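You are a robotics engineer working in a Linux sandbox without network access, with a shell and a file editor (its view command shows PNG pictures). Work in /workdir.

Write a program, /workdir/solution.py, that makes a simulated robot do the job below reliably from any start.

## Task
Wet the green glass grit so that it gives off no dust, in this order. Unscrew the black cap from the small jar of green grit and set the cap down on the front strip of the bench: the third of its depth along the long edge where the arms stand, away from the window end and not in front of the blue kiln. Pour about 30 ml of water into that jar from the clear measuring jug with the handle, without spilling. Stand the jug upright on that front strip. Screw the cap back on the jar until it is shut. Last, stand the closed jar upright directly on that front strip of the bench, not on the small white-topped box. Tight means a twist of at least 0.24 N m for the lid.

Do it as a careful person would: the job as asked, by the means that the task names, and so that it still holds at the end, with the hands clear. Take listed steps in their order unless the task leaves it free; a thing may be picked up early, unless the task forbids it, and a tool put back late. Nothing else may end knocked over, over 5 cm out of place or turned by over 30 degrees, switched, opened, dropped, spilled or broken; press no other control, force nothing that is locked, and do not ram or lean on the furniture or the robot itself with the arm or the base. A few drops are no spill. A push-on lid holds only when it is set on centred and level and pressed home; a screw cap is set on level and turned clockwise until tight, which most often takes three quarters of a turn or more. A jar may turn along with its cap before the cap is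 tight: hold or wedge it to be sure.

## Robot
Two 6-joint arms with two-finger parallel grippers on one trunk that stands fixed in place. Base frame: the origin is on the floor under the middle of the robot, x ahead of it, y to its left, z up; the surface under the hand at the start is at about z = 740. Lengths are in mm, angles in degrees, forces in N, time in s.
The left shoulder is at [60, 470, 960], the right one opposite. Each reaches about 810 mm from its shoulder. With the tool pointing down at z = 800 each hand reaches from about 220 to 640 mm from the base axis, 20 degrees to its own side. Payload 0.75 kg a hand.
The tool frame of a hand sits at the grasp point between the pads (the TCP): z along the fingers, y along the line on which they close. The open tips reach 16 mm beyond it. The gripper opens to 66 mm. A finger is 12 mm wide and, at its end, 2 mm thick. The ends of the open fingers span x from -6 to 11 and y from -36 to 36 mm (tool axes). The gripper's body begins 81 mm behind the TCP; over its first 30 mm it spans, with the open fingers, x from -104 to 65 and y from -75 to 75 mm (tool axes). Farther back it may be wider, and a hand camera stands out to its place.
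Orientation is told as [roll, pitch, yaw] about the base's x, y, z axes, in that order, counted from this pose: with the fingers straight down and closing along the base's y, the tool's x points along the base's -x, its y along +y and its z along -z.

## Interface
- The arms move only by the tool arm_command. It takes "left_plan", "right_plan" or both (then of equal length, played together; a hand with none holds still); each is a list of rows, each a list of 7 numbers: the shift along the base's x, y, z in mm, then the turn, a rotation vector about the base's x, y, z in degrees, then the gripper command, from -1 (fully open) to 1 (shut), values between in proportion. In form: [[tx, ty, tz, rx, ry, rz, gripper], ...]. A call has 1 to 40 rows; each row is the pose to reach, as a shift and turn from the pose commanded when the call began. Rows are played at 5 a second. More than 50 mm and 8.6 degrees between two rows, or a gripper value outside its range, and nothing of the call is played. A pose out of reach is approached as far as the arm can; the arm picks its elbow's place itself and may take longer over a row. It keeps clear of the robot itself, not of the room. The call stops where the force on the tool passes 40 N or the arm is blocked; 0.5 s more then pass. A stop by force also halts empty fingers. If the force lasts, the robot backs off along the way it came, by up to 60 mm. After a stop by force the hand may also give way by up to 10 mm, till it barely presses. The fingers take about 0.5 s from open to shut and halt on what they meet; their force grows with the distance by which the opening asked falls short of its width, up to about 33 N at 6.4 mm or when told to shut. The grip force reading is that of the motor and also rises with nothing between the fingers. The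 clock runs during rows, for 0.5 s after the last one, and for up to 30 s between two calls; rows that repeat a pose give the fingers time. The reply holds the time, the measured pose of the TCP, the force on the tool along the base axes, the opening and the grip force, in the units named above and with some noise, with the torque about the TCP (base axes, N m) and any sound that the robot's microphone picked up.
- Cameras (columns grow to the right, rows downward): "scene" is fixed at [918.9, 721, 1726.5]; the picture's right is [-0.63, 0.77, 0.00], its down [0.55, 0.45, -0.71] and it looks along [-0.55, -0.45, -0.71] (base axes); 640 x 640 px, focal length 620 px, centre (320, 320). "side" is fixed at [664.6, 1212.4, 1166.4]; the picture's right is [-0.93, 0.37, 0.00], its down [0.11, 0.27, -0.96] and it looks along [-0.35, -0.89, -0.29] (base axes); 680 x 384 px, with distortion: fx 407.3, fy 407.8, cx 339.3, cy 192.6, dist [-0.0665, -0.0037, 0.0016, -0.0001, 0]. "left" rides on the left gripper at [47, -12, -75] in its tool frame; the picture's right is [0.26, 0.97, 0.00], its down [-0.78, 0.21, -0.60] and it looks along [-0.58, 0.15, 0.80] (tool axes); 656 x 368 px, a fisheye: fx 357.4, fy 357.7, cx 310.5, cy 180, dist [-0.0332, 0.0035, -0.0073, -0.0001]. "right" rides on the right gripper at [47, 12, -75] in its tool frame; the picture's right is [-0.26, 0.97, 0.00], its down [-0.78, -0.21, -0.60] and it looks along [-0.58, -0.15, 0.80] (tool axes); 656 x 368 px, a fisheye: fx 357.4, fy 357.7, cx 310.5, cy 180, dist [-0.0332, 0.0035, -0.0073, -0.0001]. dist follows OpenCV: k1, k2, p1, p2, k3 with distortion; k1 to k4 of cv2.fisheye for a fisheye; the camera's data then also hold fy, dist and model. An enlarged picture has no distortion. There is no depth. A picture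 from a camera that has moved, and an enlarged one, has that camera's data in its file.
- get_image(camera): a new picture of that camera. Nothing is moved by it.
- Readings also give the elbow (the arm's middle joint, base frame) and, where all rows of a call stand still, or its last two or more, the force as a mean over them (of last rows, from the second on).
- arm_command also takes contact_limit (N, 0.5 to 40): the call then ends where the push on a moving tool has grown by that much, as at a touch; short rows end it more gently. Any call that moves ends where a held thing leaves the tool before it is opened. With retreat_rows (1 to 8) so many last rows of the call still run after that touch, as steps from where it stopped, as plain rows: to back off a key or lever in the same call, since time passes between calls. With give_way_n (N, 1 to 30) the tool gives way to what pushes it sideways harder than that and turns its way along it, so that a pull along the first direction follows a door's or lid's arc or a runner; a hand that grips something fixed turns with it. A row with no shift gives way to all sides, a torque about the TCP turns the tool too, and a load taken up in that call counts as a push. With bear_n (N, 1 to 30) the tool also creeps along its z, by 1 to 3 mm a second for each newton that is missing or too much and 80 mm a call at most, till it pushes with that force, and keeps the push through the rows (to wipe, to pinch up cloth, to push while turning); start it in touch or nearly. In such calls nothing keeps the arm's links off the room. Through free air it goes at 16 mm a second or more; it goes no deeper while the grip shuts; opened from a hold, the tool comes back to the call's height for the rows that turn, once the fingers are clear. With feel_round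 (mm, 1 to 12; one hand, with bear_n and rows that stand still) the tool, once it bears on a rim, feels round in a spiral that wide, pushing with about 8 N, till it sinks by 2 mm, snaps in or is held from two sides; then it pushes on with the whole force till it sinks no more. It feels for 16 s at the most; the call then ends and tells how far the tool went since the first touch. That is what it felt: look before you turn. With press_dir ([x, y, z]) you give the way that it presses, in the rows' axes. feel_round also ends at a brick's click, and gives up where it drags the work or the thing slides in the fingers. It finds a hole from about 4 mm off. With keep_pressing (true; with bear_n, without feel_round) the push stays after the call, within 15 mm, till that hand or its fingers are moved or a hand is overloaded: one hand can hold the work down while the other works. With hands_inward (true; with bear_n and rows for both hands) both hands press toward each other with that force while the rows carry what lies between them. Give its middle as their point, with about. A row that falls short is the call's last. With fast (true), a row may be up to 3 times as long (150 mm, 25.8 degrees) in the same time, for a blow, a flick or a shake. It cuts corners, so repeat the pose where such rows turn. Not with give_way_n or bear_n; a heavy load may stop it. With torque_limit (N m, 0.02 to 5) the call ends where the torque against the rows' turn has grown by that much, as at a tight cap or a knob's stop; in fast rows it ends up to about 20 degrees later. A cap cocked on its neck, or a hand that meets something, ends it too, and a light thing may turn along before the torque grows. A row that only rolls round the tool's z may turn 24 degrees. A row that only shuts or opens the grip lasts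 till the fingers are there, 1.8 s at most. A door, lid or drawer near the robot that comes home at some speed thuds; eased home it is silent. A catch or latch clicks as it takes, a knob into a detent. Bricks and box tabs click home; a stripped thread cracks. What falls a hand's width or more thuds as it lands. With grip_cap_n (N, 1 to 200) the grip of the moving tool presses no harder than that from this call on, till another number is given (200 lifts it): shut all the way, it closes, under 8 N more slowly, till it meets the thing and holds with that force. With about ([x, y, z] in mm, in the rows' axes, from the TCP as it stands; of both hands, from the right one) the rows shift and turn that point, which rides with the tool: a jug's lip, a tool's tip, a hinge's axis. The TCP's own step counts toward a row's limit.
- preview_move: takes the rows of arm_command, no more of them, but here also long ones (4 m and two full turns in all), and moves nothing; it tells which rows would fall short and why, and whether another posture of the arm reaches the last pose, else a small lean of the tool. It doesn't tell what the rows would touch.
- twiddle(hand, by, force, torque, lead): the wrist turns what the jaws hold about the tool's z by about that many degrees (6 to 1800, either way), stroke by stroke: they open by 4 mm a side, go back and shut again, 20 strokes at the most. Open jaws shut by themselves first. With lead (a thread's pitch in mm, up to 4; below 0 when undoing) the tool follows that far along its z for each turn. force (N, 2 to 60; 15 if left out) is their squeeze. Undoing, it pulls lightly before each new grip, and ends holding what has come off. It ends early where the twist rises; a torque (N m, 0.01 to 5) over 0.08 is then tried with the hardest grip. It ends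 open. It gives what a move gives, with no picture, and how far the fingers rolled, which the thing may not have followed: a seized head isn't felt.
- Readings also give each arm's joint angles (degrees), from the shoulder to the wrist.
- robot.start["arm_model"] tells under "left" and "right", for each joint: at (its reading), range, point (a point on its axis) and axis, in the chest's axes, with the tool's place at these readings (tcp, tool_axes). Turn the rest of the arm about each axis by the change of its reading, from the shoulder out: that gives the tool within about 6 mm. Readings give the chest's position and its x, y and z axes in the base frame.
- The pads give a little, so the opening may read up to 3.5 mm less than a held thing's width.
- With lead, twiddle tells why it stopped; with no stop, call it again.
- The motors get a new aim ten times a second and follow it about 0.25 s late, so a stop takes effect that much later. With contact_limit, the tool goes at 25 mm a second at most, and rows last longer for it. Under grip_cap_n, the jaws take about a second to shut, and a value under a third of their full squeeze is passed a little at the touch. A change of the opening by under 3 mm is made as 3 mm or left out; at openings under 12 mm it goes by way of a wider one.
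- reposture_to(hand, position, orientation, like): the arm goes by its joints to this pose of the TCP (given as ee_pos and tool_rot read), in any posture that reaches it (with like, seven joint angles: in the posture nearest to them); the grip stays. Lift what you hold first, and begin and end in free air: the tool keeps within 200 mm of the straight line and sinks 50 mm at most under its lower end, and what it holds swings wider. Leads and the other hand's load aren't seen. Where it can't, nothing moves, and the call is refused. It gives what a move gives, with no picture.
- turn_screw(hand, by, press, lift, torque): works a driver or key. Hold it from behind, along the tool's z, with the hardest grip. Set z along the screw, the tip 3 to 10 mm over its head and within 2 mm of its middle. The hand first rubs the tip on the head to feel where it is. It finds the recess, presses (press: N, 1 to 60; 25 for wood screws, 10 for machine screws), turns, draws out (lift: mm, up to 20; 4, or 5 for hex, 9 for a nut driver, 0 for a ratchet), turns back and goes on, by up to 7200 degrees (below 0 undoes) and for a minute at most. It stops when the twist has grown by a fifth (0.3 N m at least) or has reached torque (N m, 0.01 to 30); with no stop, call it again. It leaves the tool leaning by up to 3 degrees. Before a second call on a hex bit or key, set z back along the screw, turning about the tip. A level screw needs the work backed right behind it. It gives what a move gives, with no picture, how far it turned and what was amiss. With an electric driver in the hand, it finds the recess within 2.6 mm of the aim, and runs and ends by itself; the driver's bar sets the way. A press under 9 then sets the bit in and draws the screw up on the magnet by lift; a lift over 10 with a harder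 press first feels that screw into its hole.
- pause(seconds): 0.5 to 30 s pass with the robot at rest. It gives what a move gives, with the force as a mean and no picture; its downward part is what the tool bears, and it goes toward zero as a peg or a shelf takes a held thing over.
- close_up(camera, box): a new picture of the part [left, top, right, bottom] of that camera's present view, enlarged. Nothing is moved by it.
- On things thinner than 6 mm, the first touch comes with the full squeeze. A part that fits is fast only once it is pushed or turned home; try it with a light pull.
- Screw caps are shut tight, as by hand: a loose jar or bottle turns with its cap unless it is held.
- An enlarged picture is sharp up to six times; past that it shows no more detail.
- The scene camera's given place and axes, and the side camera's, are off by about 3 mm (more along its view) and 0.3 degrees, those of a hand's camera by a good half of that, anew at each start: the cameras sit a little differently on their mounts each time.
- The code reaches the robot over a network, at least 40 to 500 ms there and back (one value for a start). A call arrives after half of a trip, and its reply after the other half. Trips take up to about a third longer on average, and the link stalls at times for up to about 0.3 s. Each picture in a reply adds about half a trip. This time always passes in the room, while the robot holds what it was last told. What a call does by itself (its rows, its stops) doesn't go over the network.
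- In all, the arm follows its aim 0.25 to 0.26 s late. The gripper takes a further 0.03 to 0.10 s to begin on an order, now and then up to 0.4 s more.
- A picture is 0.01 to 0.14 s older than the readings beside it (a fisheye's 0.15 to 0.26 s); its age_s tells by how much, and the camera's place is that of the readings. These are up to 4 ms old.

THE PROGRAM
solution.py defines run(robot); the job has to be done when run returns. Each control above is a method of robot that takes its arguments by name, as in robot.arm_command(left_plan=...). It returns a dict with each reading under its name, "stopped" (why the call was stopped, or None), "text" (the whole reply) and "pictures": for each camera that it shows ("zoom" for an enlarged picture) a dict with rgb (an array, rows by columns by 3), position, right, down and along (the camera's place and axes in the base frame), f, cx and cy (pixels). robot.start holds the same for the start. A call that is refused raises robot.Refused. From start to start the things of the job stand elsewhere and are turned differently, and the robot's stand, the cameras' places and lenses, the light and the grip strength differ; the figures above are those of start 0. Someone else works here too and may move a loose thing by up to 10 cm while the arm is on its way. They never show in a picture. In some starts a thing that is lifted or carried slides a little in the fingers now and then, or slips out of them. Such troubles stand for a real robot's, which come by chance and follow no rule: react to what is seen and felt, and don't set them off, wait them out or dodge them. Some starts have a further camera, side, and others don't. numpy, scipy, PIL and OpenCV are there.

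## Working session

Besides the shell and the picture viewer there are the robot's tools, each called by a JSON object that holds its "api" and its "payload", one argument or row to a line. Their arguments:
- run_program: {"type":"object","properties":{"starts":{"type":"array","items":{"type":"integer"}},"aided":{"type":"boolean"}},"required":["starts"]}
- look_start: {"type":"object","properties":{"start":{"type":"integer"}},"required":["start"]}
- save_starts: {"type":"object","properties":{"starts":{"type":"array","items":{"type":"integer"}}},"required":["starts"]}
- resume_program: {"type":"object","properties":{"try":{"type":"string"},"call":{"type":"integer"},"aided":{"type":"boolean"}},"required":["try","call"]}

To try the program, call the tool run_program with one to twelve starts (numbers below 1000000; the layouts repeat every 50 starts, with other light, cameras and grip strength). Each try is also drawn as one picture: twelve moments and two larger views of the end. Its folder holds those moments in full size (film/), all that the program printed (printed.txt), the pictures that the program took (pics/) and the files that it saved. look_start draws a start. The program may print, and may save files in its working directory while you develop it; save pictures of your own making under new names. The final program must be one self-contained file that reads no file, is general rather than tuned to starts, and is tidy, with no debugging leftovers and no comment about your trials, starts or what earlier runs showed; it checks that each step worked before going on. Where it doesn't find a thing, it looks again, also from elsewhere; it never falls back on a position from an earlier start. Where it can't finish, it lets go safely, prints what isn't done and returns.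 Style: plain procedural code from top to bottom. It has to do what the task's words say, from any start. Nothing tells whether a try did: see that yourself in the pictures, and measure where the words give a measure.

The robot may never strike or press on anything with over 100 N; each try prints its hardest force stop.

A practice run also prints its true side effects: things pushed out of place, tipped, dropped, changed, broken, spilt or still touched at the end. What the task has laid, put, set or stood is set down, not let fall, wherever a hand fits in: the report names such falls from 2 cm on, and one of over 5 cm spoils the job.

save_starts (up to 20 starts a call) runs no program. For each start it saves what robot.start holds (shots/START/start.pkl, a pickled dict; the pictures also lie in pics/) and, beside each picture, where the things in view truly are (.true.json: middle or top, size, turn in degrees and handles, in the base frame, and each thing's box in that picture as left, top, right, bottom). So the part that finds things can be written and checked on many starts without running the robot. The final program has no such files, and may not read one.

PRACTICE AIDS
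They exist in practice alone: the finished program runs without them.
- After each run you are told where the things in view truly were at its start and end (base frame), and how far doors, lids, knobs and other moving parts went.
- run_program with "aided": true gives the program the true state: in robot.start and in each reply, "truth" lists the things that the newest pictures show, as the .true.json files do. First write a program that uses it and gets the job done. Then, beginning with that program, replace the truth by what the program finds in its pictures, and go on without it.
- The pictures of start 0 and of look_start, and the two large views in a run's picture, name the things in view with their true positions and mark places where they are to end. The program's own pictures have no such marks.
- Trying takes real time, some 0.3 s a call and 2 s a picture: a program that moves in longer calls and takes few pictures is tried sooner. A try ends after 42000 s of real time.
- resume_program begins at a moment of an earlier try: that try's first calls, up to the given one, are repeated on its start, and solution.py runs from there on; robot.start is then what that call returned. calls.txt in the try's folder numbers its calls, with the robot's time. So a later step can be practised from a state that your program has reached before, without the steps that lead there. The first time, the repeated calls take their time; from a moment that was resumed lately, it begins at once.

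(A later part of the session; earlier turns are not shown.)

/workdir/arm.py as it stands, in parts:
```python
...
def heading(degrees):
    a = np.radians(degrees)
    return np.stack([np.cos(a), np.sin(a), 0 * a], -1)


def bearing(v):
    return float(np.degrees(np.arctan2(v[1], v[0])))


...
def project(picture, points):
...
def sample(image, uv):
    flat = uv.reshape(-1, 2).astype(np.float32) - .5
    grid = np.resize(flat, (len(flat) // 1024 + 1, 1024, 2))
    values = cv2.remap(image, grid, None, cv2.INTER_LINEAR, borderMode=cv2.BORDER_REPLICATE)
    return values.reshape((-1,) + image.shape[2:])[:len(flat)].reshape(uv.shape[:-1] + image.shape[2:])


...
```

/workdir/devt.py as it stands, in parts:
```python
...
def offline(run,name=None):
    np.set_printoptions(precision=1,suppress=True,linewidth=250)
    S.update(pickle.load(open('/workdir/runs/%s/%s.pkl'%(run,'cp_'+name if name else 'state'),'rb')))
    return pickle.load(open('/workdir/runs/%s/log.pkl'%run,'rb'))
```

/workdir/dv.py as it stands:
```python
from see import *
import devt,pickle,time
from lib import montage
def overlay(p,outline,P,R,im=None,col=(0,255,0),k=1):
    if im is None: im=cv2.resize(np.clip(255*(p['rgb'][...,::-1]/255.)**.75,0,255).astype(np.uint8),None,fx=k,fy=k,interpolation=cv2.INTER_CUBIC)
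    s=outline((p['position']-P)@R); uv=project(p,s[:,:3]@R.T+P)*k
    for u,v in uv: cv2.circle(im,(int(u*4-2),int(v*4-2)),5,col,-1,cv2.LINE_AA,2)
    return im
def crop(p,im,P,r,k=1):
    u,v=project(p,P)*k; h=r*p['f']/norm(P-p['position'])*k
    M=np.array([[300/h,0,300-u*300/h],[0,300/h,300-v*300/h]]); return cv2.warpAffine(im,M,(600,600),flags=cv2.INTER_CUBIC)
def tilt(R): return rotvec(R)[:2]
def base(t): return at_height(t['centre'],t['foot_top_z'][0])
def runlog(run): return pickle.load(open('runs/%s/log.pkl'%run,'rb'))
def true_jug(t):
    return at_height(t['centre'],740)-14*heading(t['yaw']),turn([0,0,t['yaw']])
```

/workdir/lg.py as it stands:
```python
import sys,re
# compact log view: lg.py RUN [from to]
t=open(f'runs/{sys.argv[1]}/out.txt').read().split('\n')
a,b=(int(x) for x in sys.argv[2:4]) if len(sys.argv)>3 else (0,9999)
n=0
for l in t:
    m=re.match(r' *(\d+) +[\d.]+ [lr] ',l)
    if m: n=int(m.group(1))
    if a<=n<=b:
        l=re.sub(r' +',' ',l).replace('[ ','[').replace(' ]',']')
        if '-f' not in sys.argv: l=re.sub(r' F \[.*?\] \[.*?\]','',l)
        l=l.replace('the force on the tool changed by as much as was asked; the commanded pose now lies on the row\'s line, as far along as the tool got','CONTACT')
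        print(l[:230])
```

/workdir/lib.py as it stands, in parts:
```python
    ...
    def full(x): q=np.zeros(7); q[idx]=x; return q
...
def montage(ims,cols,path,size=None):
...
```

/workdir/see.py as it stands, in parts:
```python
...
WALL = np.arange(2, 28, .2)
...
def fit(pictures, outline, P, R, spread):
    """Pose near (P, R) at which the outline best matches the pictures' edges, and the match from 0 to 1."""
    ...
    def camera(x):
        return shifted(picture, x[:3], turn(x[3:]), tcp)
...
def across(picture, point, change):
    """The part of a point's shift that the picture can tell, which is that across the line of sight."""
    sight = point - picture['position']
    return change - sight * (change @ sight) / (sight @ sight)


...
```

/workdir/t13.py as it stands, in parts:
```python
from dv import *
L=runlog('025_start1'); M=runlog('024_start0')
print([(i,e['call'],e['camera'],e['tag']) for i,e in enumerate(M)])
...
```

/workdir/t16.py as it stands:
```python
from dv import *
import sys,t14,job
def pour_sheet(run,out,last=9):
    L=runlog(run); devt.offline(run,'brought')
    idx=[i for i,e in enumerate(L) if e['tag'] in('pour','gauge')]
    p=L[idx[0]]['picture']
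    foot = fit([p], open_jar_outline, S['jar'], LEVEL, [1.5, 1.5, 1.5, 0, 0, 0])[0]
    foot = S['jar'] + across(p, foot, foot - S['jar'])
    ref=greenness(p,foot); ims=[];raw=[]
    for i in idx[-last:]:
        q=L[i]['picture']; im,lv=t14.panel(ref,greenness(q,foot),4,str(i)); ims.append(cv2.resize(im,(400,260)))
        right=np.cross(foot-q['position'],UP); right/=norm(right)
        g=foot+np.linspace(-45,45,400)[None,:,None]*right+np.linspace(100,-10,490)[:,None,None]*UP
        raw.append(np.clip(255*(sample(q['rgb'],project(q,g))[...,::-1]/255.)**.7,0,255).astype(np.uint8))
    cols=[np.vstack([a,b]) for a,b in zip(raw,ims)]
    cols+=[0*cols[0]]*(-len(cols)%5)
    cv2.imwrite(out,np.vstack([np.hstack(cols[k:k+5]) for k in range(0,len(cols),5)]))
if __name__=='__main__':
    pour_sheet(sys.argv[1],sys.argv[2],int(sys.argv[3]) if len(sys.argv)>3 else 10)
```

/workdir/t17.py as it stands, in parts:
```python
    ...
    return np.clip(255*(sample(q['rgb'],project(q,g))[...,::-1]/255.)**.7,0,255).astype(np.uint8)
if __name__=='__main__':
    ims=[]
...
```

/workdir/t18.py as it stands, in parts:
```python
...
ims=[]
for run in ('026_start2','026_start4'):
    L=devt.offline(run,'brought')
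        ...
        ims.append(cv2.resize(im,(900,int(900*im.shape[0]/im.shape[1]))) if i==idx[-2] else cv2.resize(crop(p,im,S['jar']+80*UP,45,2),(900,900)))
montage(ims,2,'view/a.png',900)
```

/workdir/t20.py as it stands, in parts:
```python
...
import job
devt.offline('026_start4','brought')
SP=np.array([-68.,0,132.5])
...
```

```bash
cd /workdir && python lg.py 026_start4 175 192 -f | cut -c1-200; python lg.py 026_start2 154 172 -f | cut -c1-200; cat > t21.py <<'E'
from dv import *
import job
ims=[]
for run in ('026_start2','026_start4','024_start0'):
    L=runlog(run)
    idx=[i for i,e in enumerate(L) if e['tag'] in('cap_gap',) ]
    print(run,idx,[L[i]['call'] for i in idx])
    for i in idx[:5]:
        im=np.clip(255*(L[i]['picture']['rgb'][...,::-1]/255.)**.7,0,255).astype(np.uint8).copy(); cv2.putText(im,'%s %d c%d'%(run,i,L[i]['call']),(4,20),0,.6,(0,255,255),1); ims.append(im)
montage(ims,3,'view/a.png',656)
E
python t21.py
```

```text
175 219.5 r move<shift [428.9 -368.8 950.6] q [16. 9.4 99.5 -1.7 71.6 -142.7] F [-4.8, -0.2, -6.9] [0.08, -0.44, -0.05] o 42.7
 true lid [437, -368, 935, -147, 1]
CHECKPOINT picked 175 real 656
 cap [0.4 -1.3 20.7] [-2.6 -0.4 0.] 0.81
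178 221.6 r reposture<go [422.3 -202. 960.6] q [36.8 21.9 79.1 -1.9 80. -143.] F [-15.4, -11.7, -4.8] [0.23, -0.37, 0.03] o 42.7
 true lid [430, -200, 946, -126, 1]
179 223.5 r move<seat_cap [423.3 -198.1 915.8] q [37. 25. 82.9 -1.7 73.5 -143.2] F [3.3, 2.3, 6.4] [-0.21, 0.4, -0.03] o 42.7
 true lid [431, -196, 901, -126, 1]
 gap [2.7 -3.8 86.8] guess [-0.1 1.3 88.8] [423. -197.6 807.7] 0.73 0.26
181 225.8 r move<seat_cap [420.6 -193.8 904.3] q [37.6 25. 85.2 -1.7 69.8 -142.4] F [10.1, 8.8, 2.3] [-0.35, 0.3, 0.0] o 42.7
 true lid [429, -191, 890, -126, 0]
 gap [-0.7 1.6 73.5] guess [0.3 0.8 75.3] [423. -197.8 807.4] 0.71 0.38
CHECKPOINT over 182 real 676
183 227.3 r centre<seat_cap [420.7 -195.5 903.3] q [37.4 25. 85.4 -1.6 69.8 -142.6] F [10.4, 8.1, 1.3] [-0.05, 0.25, -0.03] o 42.7
 true lid [429, -193, 889, -126, 0]
184 229.4 r seat_cap<shut_jar [419.2 -197. 900.5] q [37.4 25.2 85.7 -1.7 70. -142.5] F [-0.4, -0.5, 1.3] [-0.1, 0.2, 0.0] o 42.7
 true lid [427, -194, 886, -126, 1]
 gap [-2.6 -1.1 69.6] guess [-2.3 -1.7 69.7] [423.5 -199.4 805.5] 0.7 0.35
186 237.2 r roll<screw_down [421. -189.2 900.2] q [37.5 25.3 85.6 -1.7 69.5 25.5] F [3.0, 2.7, 7.5] [-0.23, 0.22, 0.07] o 42.7
 true jar [427, -202, 842, -90, 0] lid [428, -193, 886, 66, 0]
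187 242.9 r roll<screw_down [425.2 -195.7 899.1] q [37.3 25.3 85.8 -1.9 69.3 144.8] F [-5.4, -5.4, -0.5] [0.13, -0.52, 0.11] o 42.7
 true jar [425, -203, 842, -91, 0] lid [429, -194, 885, -53, 1]
188 246.3 r roll<wrench [423.9 -195.2 899.7] q [37.5 25.3 85.7 -1.8 69.3 165.] F [6.9, 4.5, 3.3] [-0.15, 0.31, -0.01] o 42.7
 true lid [429, -193, 885, -73, 1]
CHECKPOINT stroke 188 real 850
189 247.8 r fingers<screw_down [423.5 -195.5 899.1] q [37.5 25.3 85.8 -1.8 69.3 165.2] F [6.9, 5.4, 3.2] [-0.14, 0.27, -0.01] o 52.7
 true lid [429, -186, 876, -66, 52]
190 252.8 r roll<screw_down [419.1 -191. 898.5] q [37.5 25.3 85.9 -1.8 69.2 -6.8] F [7.5, 5.4, 3.7] [-0.24, 0.38, -0.05] o 52.7
 true jar [427, -202, 843, -91, 0]
191 257.2 r roll<screw_down [419.9 -196.5 897.7] q [37.5 25.3 86.1 -1.9 69. -139.9] F [3.8, 4.5, 2.3] [-0.08, 0.21, -0.06] o 52.7
192 258.9 r fingers<grip [419.7 -195.1 898.] q [37.6 25.3 86. -1.7 69. -139.8] F [0.4, 1.2, 2.8] [0.25, -0.13, 0.03] o 19.5
 true lid [429, -185, 875, -64, 55]
TROUBLE shut_jar the right hand did not get hold of the jar
154 214.0 r move<shift [378.3 -325.1 951.8] q [25.5 4.5 105.7 -0.7 70.5 -140.3] F [-2.8, -1.8, -5.7] [0.08, -0.32, 0.01] o 42.6
 true lid [390, -317, 939, -151, 1]
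CHECKPOINT picked 154 real 612
 cap [1.3 -0.5 17.2] [-3. 1.5 0.] 0.8
157 216.4 r reposture<go [366.6 -164.9 959.5] q [45.1 19.3 83.3 -0.7 78.2 -140.] F [-13.3, -14.9, -6.3] [0.29, -0.22, -0.02] o 42.6
 true lid [378, -156, 947, -132, 1]
158 218.3 r move<seat_cap [366.5 -159.4 913.5] q [45.7 22.6 87.3 -0.8 70.9 -139.7] F [3.8, 2.5, 6.0] [-0.23, 0.33, 0.0] o 42.6
 true lid [378, -151, 901, -132, 1]
 gap [-1.7 -2. 87.8] guess [-0.3 1.6 90.5] [367.7 -159. 807.2] 0.69 0.32
160 220.7 r move<seat_cap [368.8 -156.3 903.9] q [45.8 23.3 88.1 -1. 68.5 -139.5] F [8.1, 8.1, 2.6] [-0.25, 0.32, -0.02] o 42.6
 true lid [381, -148, 891, -132, 0]
 gap [0.9 3. 78.9] guess [0.9 1.3 78.3] [367.6 -159. 807.3] 0.71 0.58
CHECKPOINT over 161 real 630
162 222.3 r centre<seat_cap [366.8 -158.3 902.8] q [45.8 23.3 88.3 -1. 69. -139.3] F [4.9, 5.3, 0.5] [0.02, -0.2, 0.03] o 42.6
 true lid [379, -150, 890, -132, 0]
163 223.6 r centre<seat_cap [367.8 -159.3 903.] q [45.6 23.3 88.3 -1. 69. -139.5] F [3.6, 4.9, 1.0] [-0.16, 0.05, -0.03] o 42.6
164 225.7 r seat_cap<shut_jar [367. -160. 892.3] q [45.6 24.6 88.4 -0.9 68.9 -139.6] F [8.2, 8.0, 4.5] [-0.13, 0.36, 0.0] o 42.6
 true lid [378, -152, 879, -131, 1]
 gap [-0.1 -0.4 67.3] guess [-1.4 -1.1 67.3] [365.9 -159. 807.1] 0.68 0.68
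166 234.7 r roll<screw_down [364.9 -158.8 889.9] q [45.5 24.8 88.5 -1.1 68.4 29.7] F [2.4, 1.8, 8.2] [-0.08, -0.03, 0.1] o 42.6
 true jar [374, -154, 843, -91, 1] lid [375, -154, 877, 59, 1]
167 241.0 r roll<screw_down [367.4 -158.1 889.2] q [45.6 24.8 88.6 -1.2 68.4 136.8] F [-4.4, -2.8, -2.0] [0.12, -0.31, -0.28] o 42.6
 >> ['stopped in row 23 (right hand): the torque grew by the amount asked; the commanded pose is now the measured one']
 true jar [376, -151, 843, -96, 2] lid [376, -150, 877, -48, 2]
168 247.3 r roll<wrench [363.2 -153.9 889.3] q [46.4 24.8 88.6 -1.2 68.4 153.5] F [-10.1, -5.8, -3.6] [0.43, -0.33, 0.74] o 42.6
 true jar [372, -146, 843, -111, 1] lid [372, -145, 877, -63, 1]
CHECKPOINT stroke 168 real 703
169 248.8 r fingers<screw_down [366.8 -157.7 889.4] q [45.9 24.8 88.6 -1.5 68.4 155.8] F [1.4, 3.2, 0.7] [-0.25, 0.24, 0.02] o 52.8
170 253.8 r roll<screw_down [366.3 -153.7 896.1] q [45.4 25.5 86.1 0.1 70.3 -11.] F [-3.6, -1.8, -0.2] [0.36, -0.04, -0.51] o 52.8
 true jar [352, -156, 844, -113, 6] lid [353, -160, 877, -65, 6]
171 258.1 r roll<screw_down [368.9 -160. 891.4] q [46. 25.5 87.1 -2.4 70.2 -138.8] F [0.6, 0.1, 1.7] [-0.04, 0.08, -0.03] o 52.5
 true jar [371, -144, 847, -128, 64] lid [388, -169, 862, -69, 64]
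172 259.9 r fingers<grip [372.5 -165.8 891.5] q [45.6 25.5 87.1 -3.4 70.5 -140.3] F [1.9, -3.8, 4.9] [-0.04, -0.04, 0.31] o 20.3
 true jar [375, -139, 844, -127, 60] lid [391, -164, 861, -67, 60]
TROUBLE shut_jar the right hand did not get hold of the jar
026_start2 [9, 11, 56, 57, 58] [36, 47, 159, 161, 165]
026_start4 [9, 11, 76, 77, 78] [33, 43, 180, 182, 185]
024_start0 [] []
```

View /workdir/view/a.png

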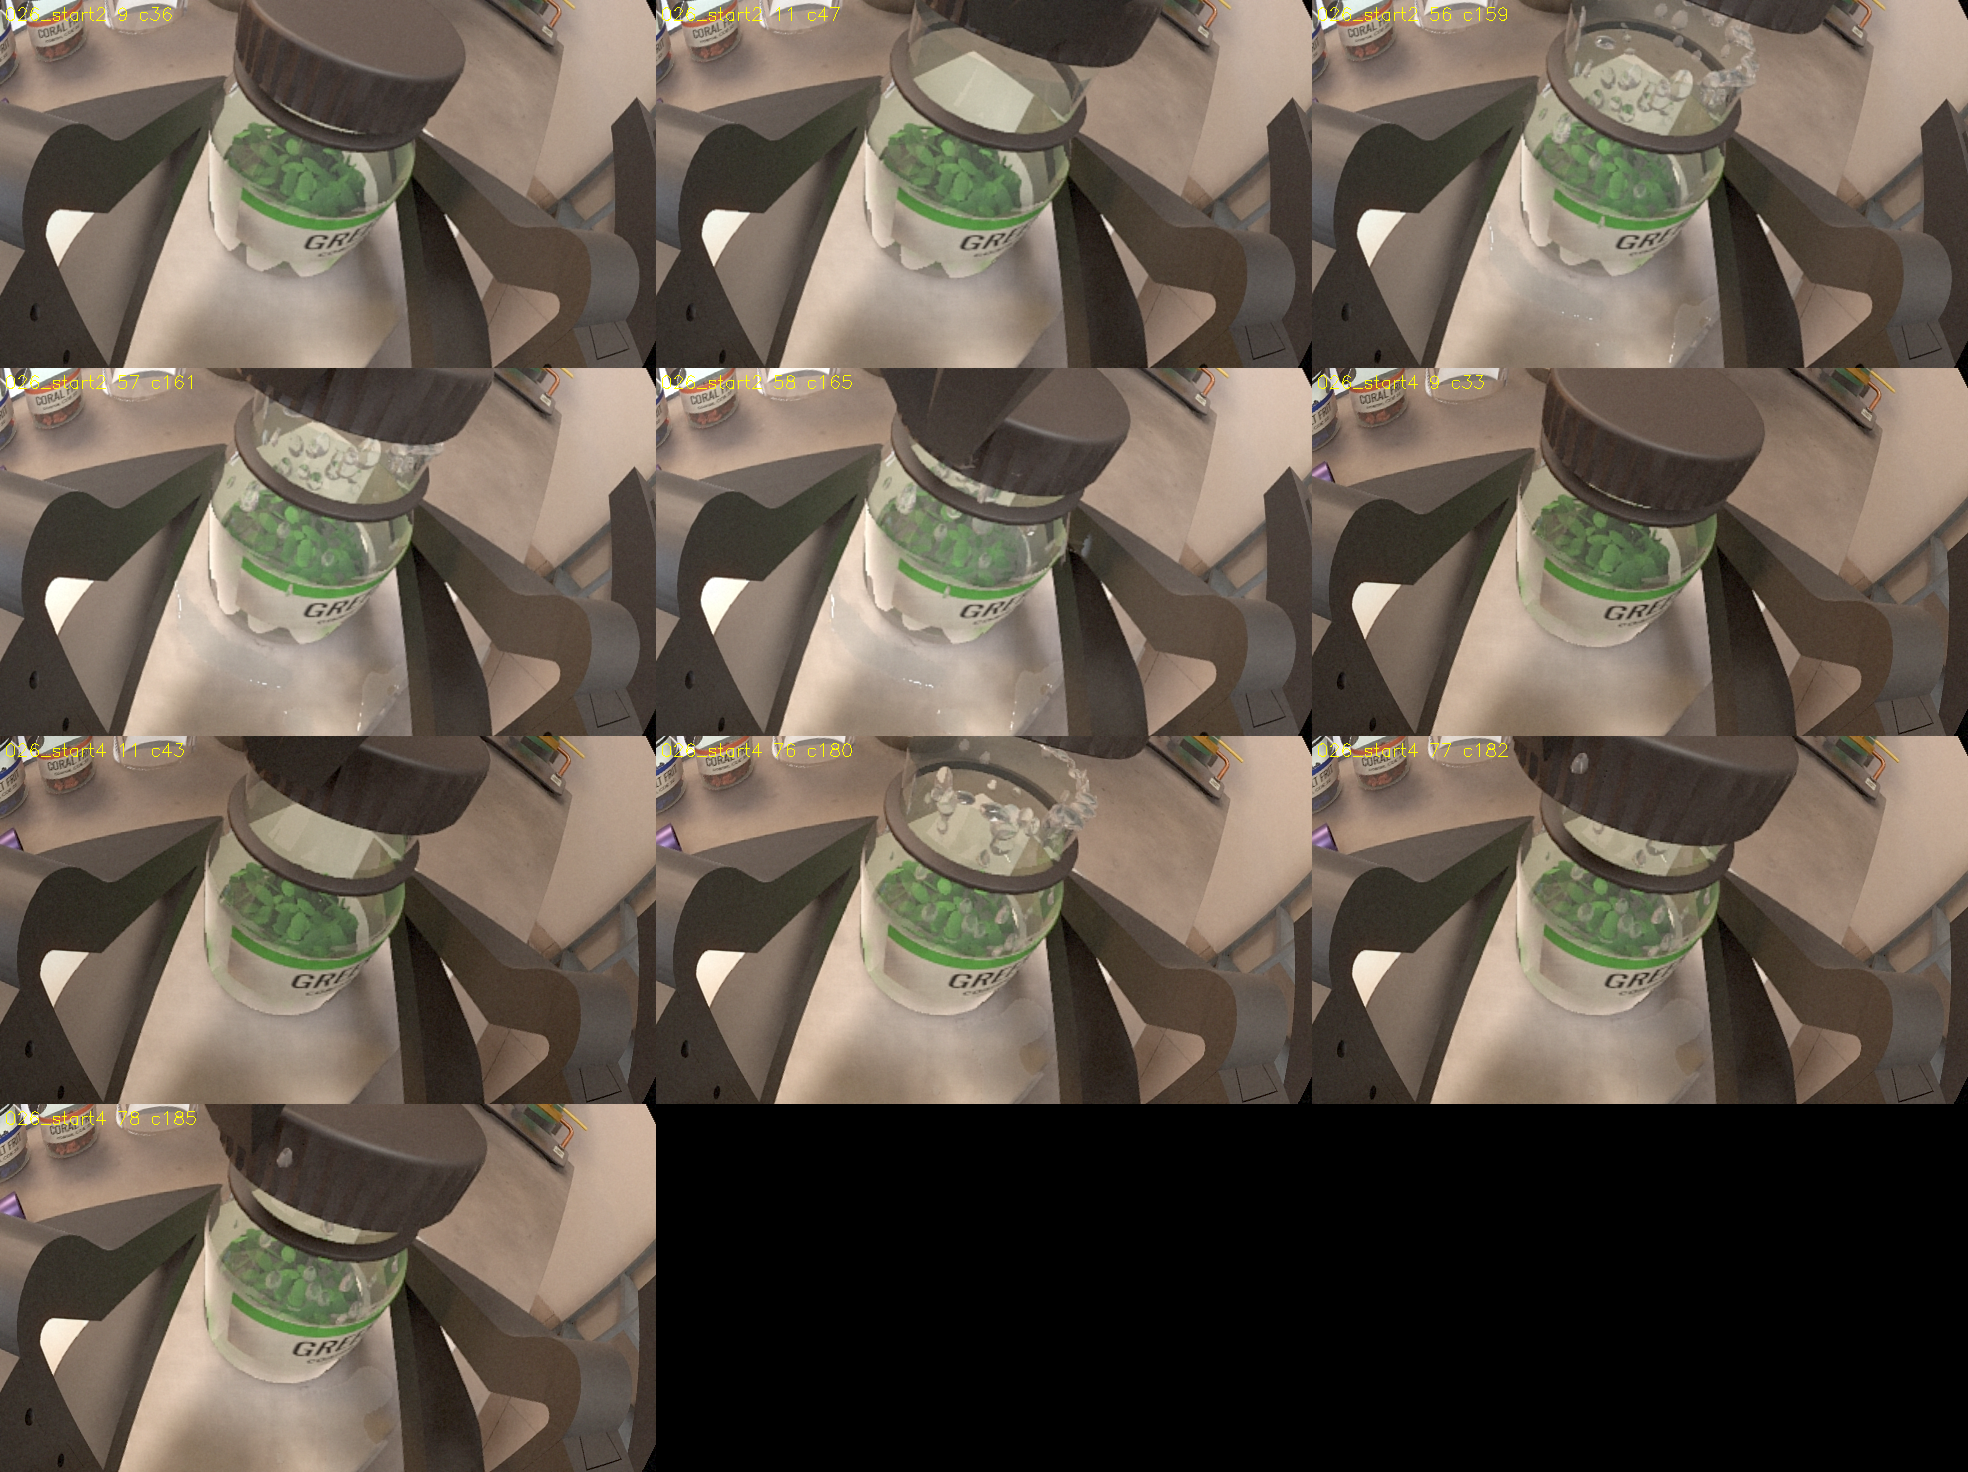

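```bash
cd /workdir
python t16.py 026_start2 view/a.png 10; python t16.py 026_start4 view/b.png 10
```

```text
(no output)
```

View /workdir/view/a.png

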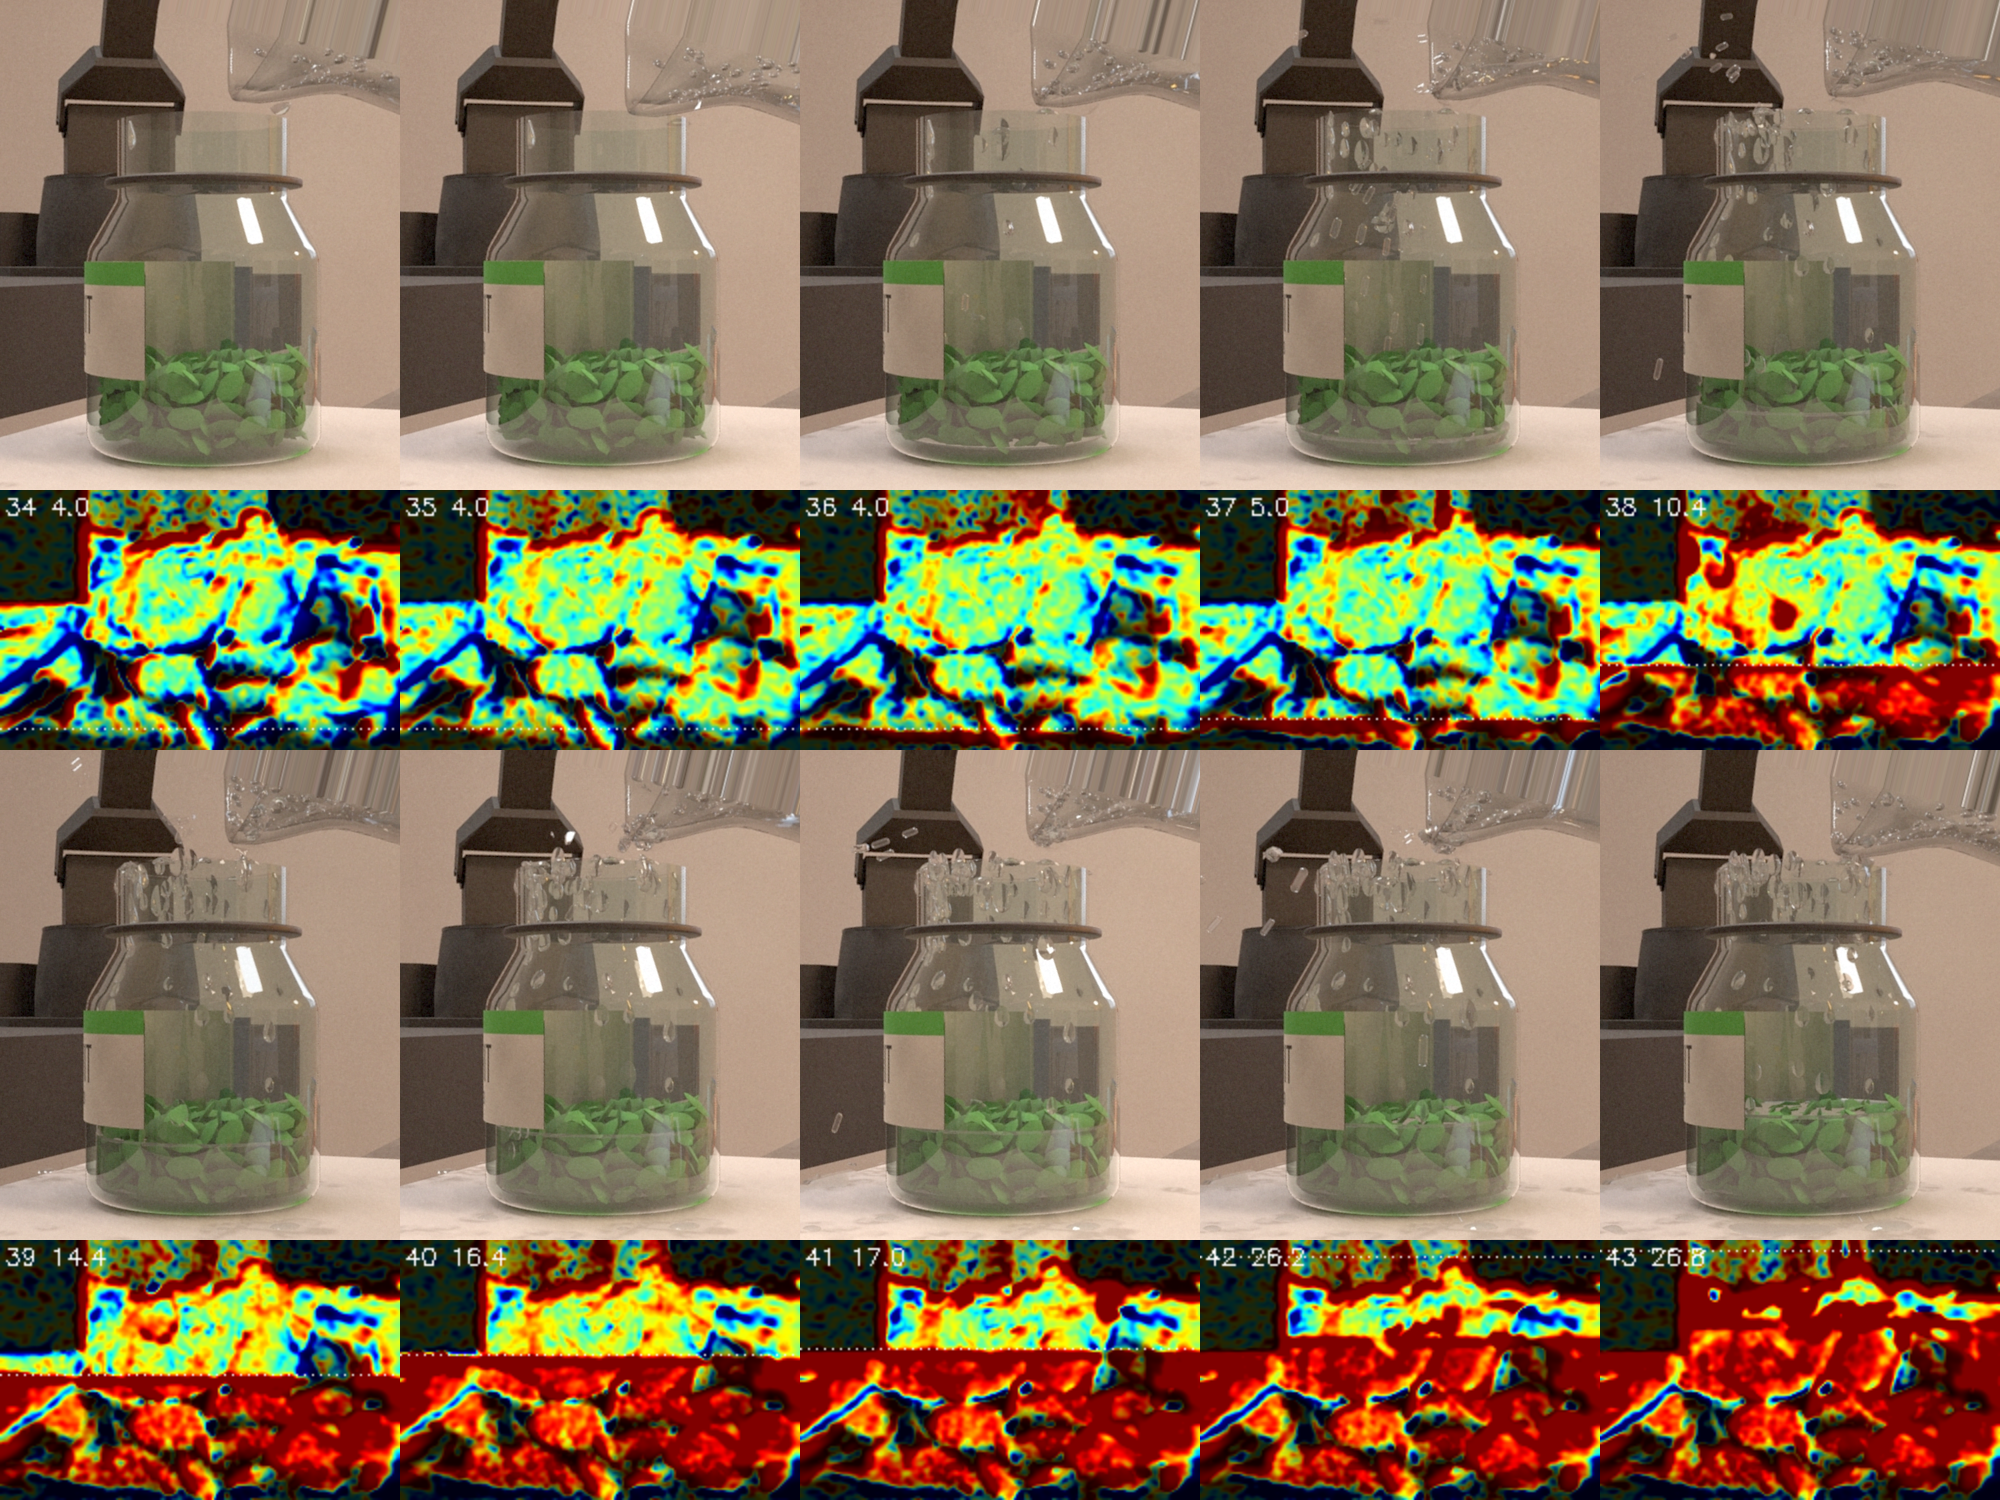

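View /workdir/view/b.png

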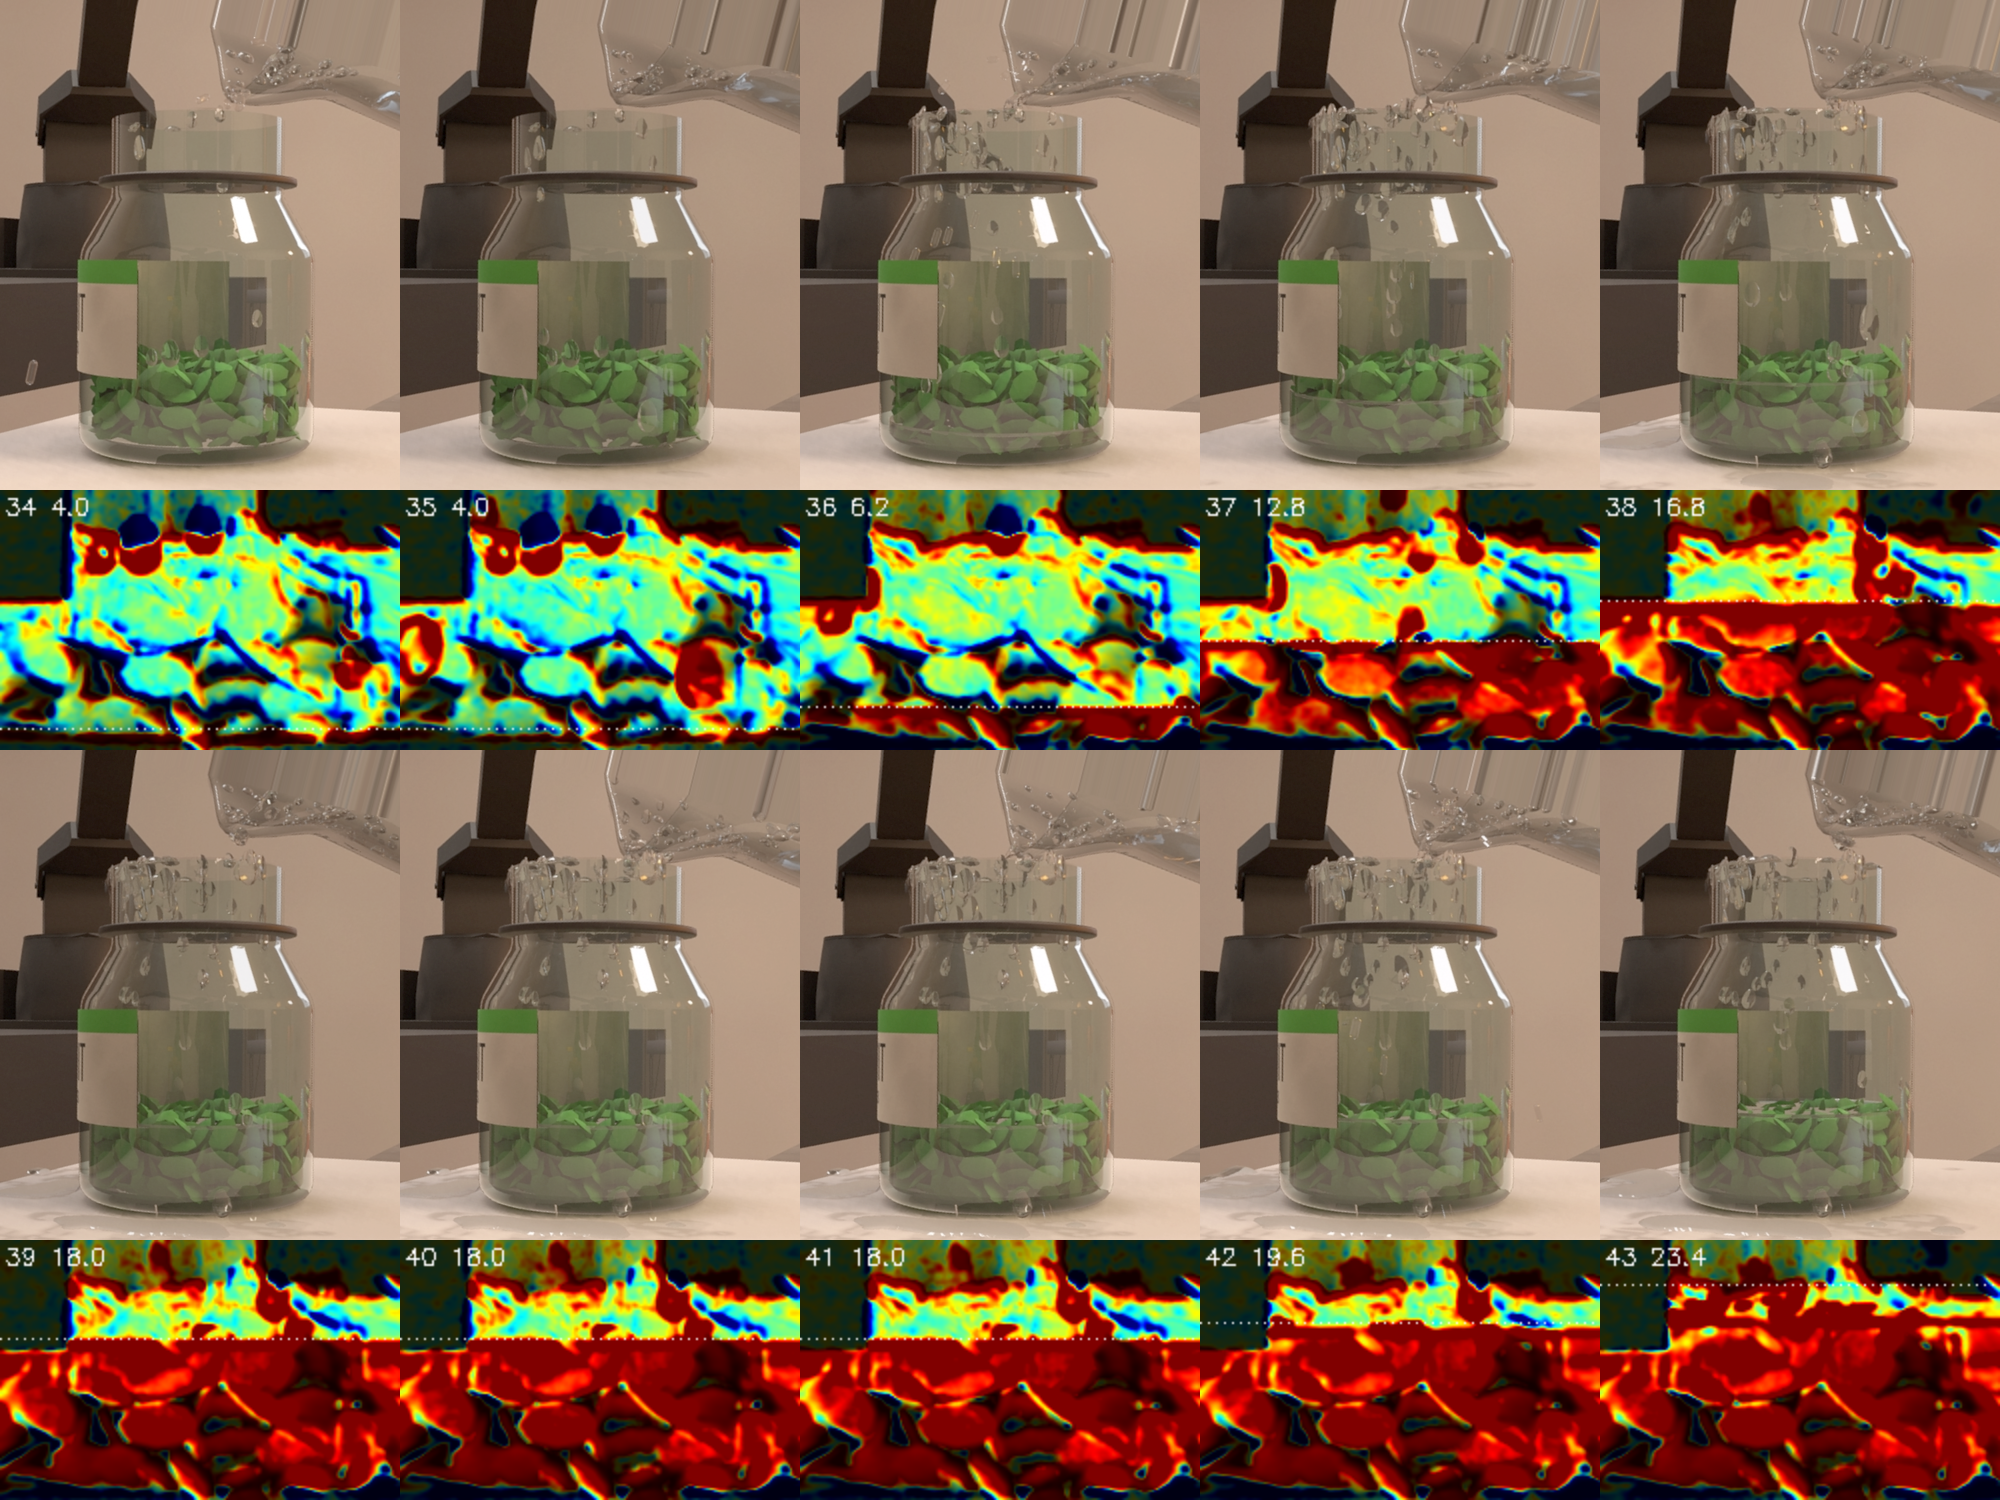

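```bash
cd /workdir && cat > t22.py <<'E'
from dv import *
import sys
def unroll(p,foot):
    points = foot + 23.5 * heading(bearing(p['position'] - foot) + np.arange(-50, 50, .5)) + WALL[:, None, None] * UP
    colour = np.log(cv2.GaussianBlur(p['rgb'].astype(np.float32), (0, 0), 1.2) + 8)
    return sample(colour, project(p, points))
def register(before,now):
    m=8
    s=cv2.matchTemplate(now,before[m:-m,m:-m],cv2.TM_CCOEFF_NORMED)
    s=cv2.resize(s,None,fx=5,fy=5,interpolation=cv2.INTER_CUBIC)
    _,best,_,(u,v)=cv2.minMaxLoc(s)
    d=(np.array([u,v])-2)/5-m
    return cv2.warpAffine(now,np.float32([[1,0,-d[0]],[0,1,-d[1]]]),now.shape[::-1],borderMode=cv2.BORDER_REPLICATE),best,d
def series(run):
    L=runlog(run); devt.offline(run,'brought')
    idx=[i for i,e in enumerate(L) if e['tag'] in('pour','gauge')]
    p=L[idx[0]]['picture']
    foot = fit([p], open_jar_outline, S['jar'], LEVEL, [1.5, 1.5, 1.5, 0, 0, 0])[0]
    foot = S['jar'] + across(p, foot, foot - S['jar'])
    return [unroll(L[i]['picture'],foot) for i in idx],idx
if __name__=='__main__':
    rows=[]
    for run in ('026_start2','026_start4'):
        U,idx=series(run); G=[u@np.float32([-1,2,-1]) for u in U]; ims=[]
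        for g,i in list(zip(G,idx))[-10:]:
            now,c,d=register(G[0],g); before=G[0]
            green=before-np.percentile(before,10)
            w=np.clip(green,0,.5)**2
            paled=(before-now)/np.maximum(green,.15)
            prof=(np.clip(paled,-.1,.7)*w).sum(1)/(w.sum(1)+2)
            im=cv2.applyColorMap(np.clip(60+280*paled,0,255).astype(np.uint8),cv2.COLORMAP_JET)
            im=np.ascontiguousarray(cv2.resize((im*np.clip(green/.4,0.15,1)[...,None]).astype(np.uint8)[::-1],(260,390)))
            pl=np.full((390,130,3),40,np.uint8)
            for z in range(5,28,5): y=int(390-(z-2)*15); pl[y]=90; cv2.putText(pl,str(z),(105,y),0,.4,(255,255,255),1)
            for a in (0,.25,.5): pl[:,int(10+a*200)]=90
            cv2.polylines(pl,[np.int32(np.c_[10+prof*200,390-(WALL-2)*15])],False,(0,255,255),1)
            im=np.hstack([im,pl]); cv2.putText(im,'%d %.2f %s'%(i,c,d),(2,12),0,.45,(255,255,255),1); ims.append(im)
        rows+=[np.hstack(ims[:5]),np.hstack(ims[5:])]
    cv2.imwrite('view/a.png',np.vstack(rows))
E
python t22.py
```

```text
(no output)
```

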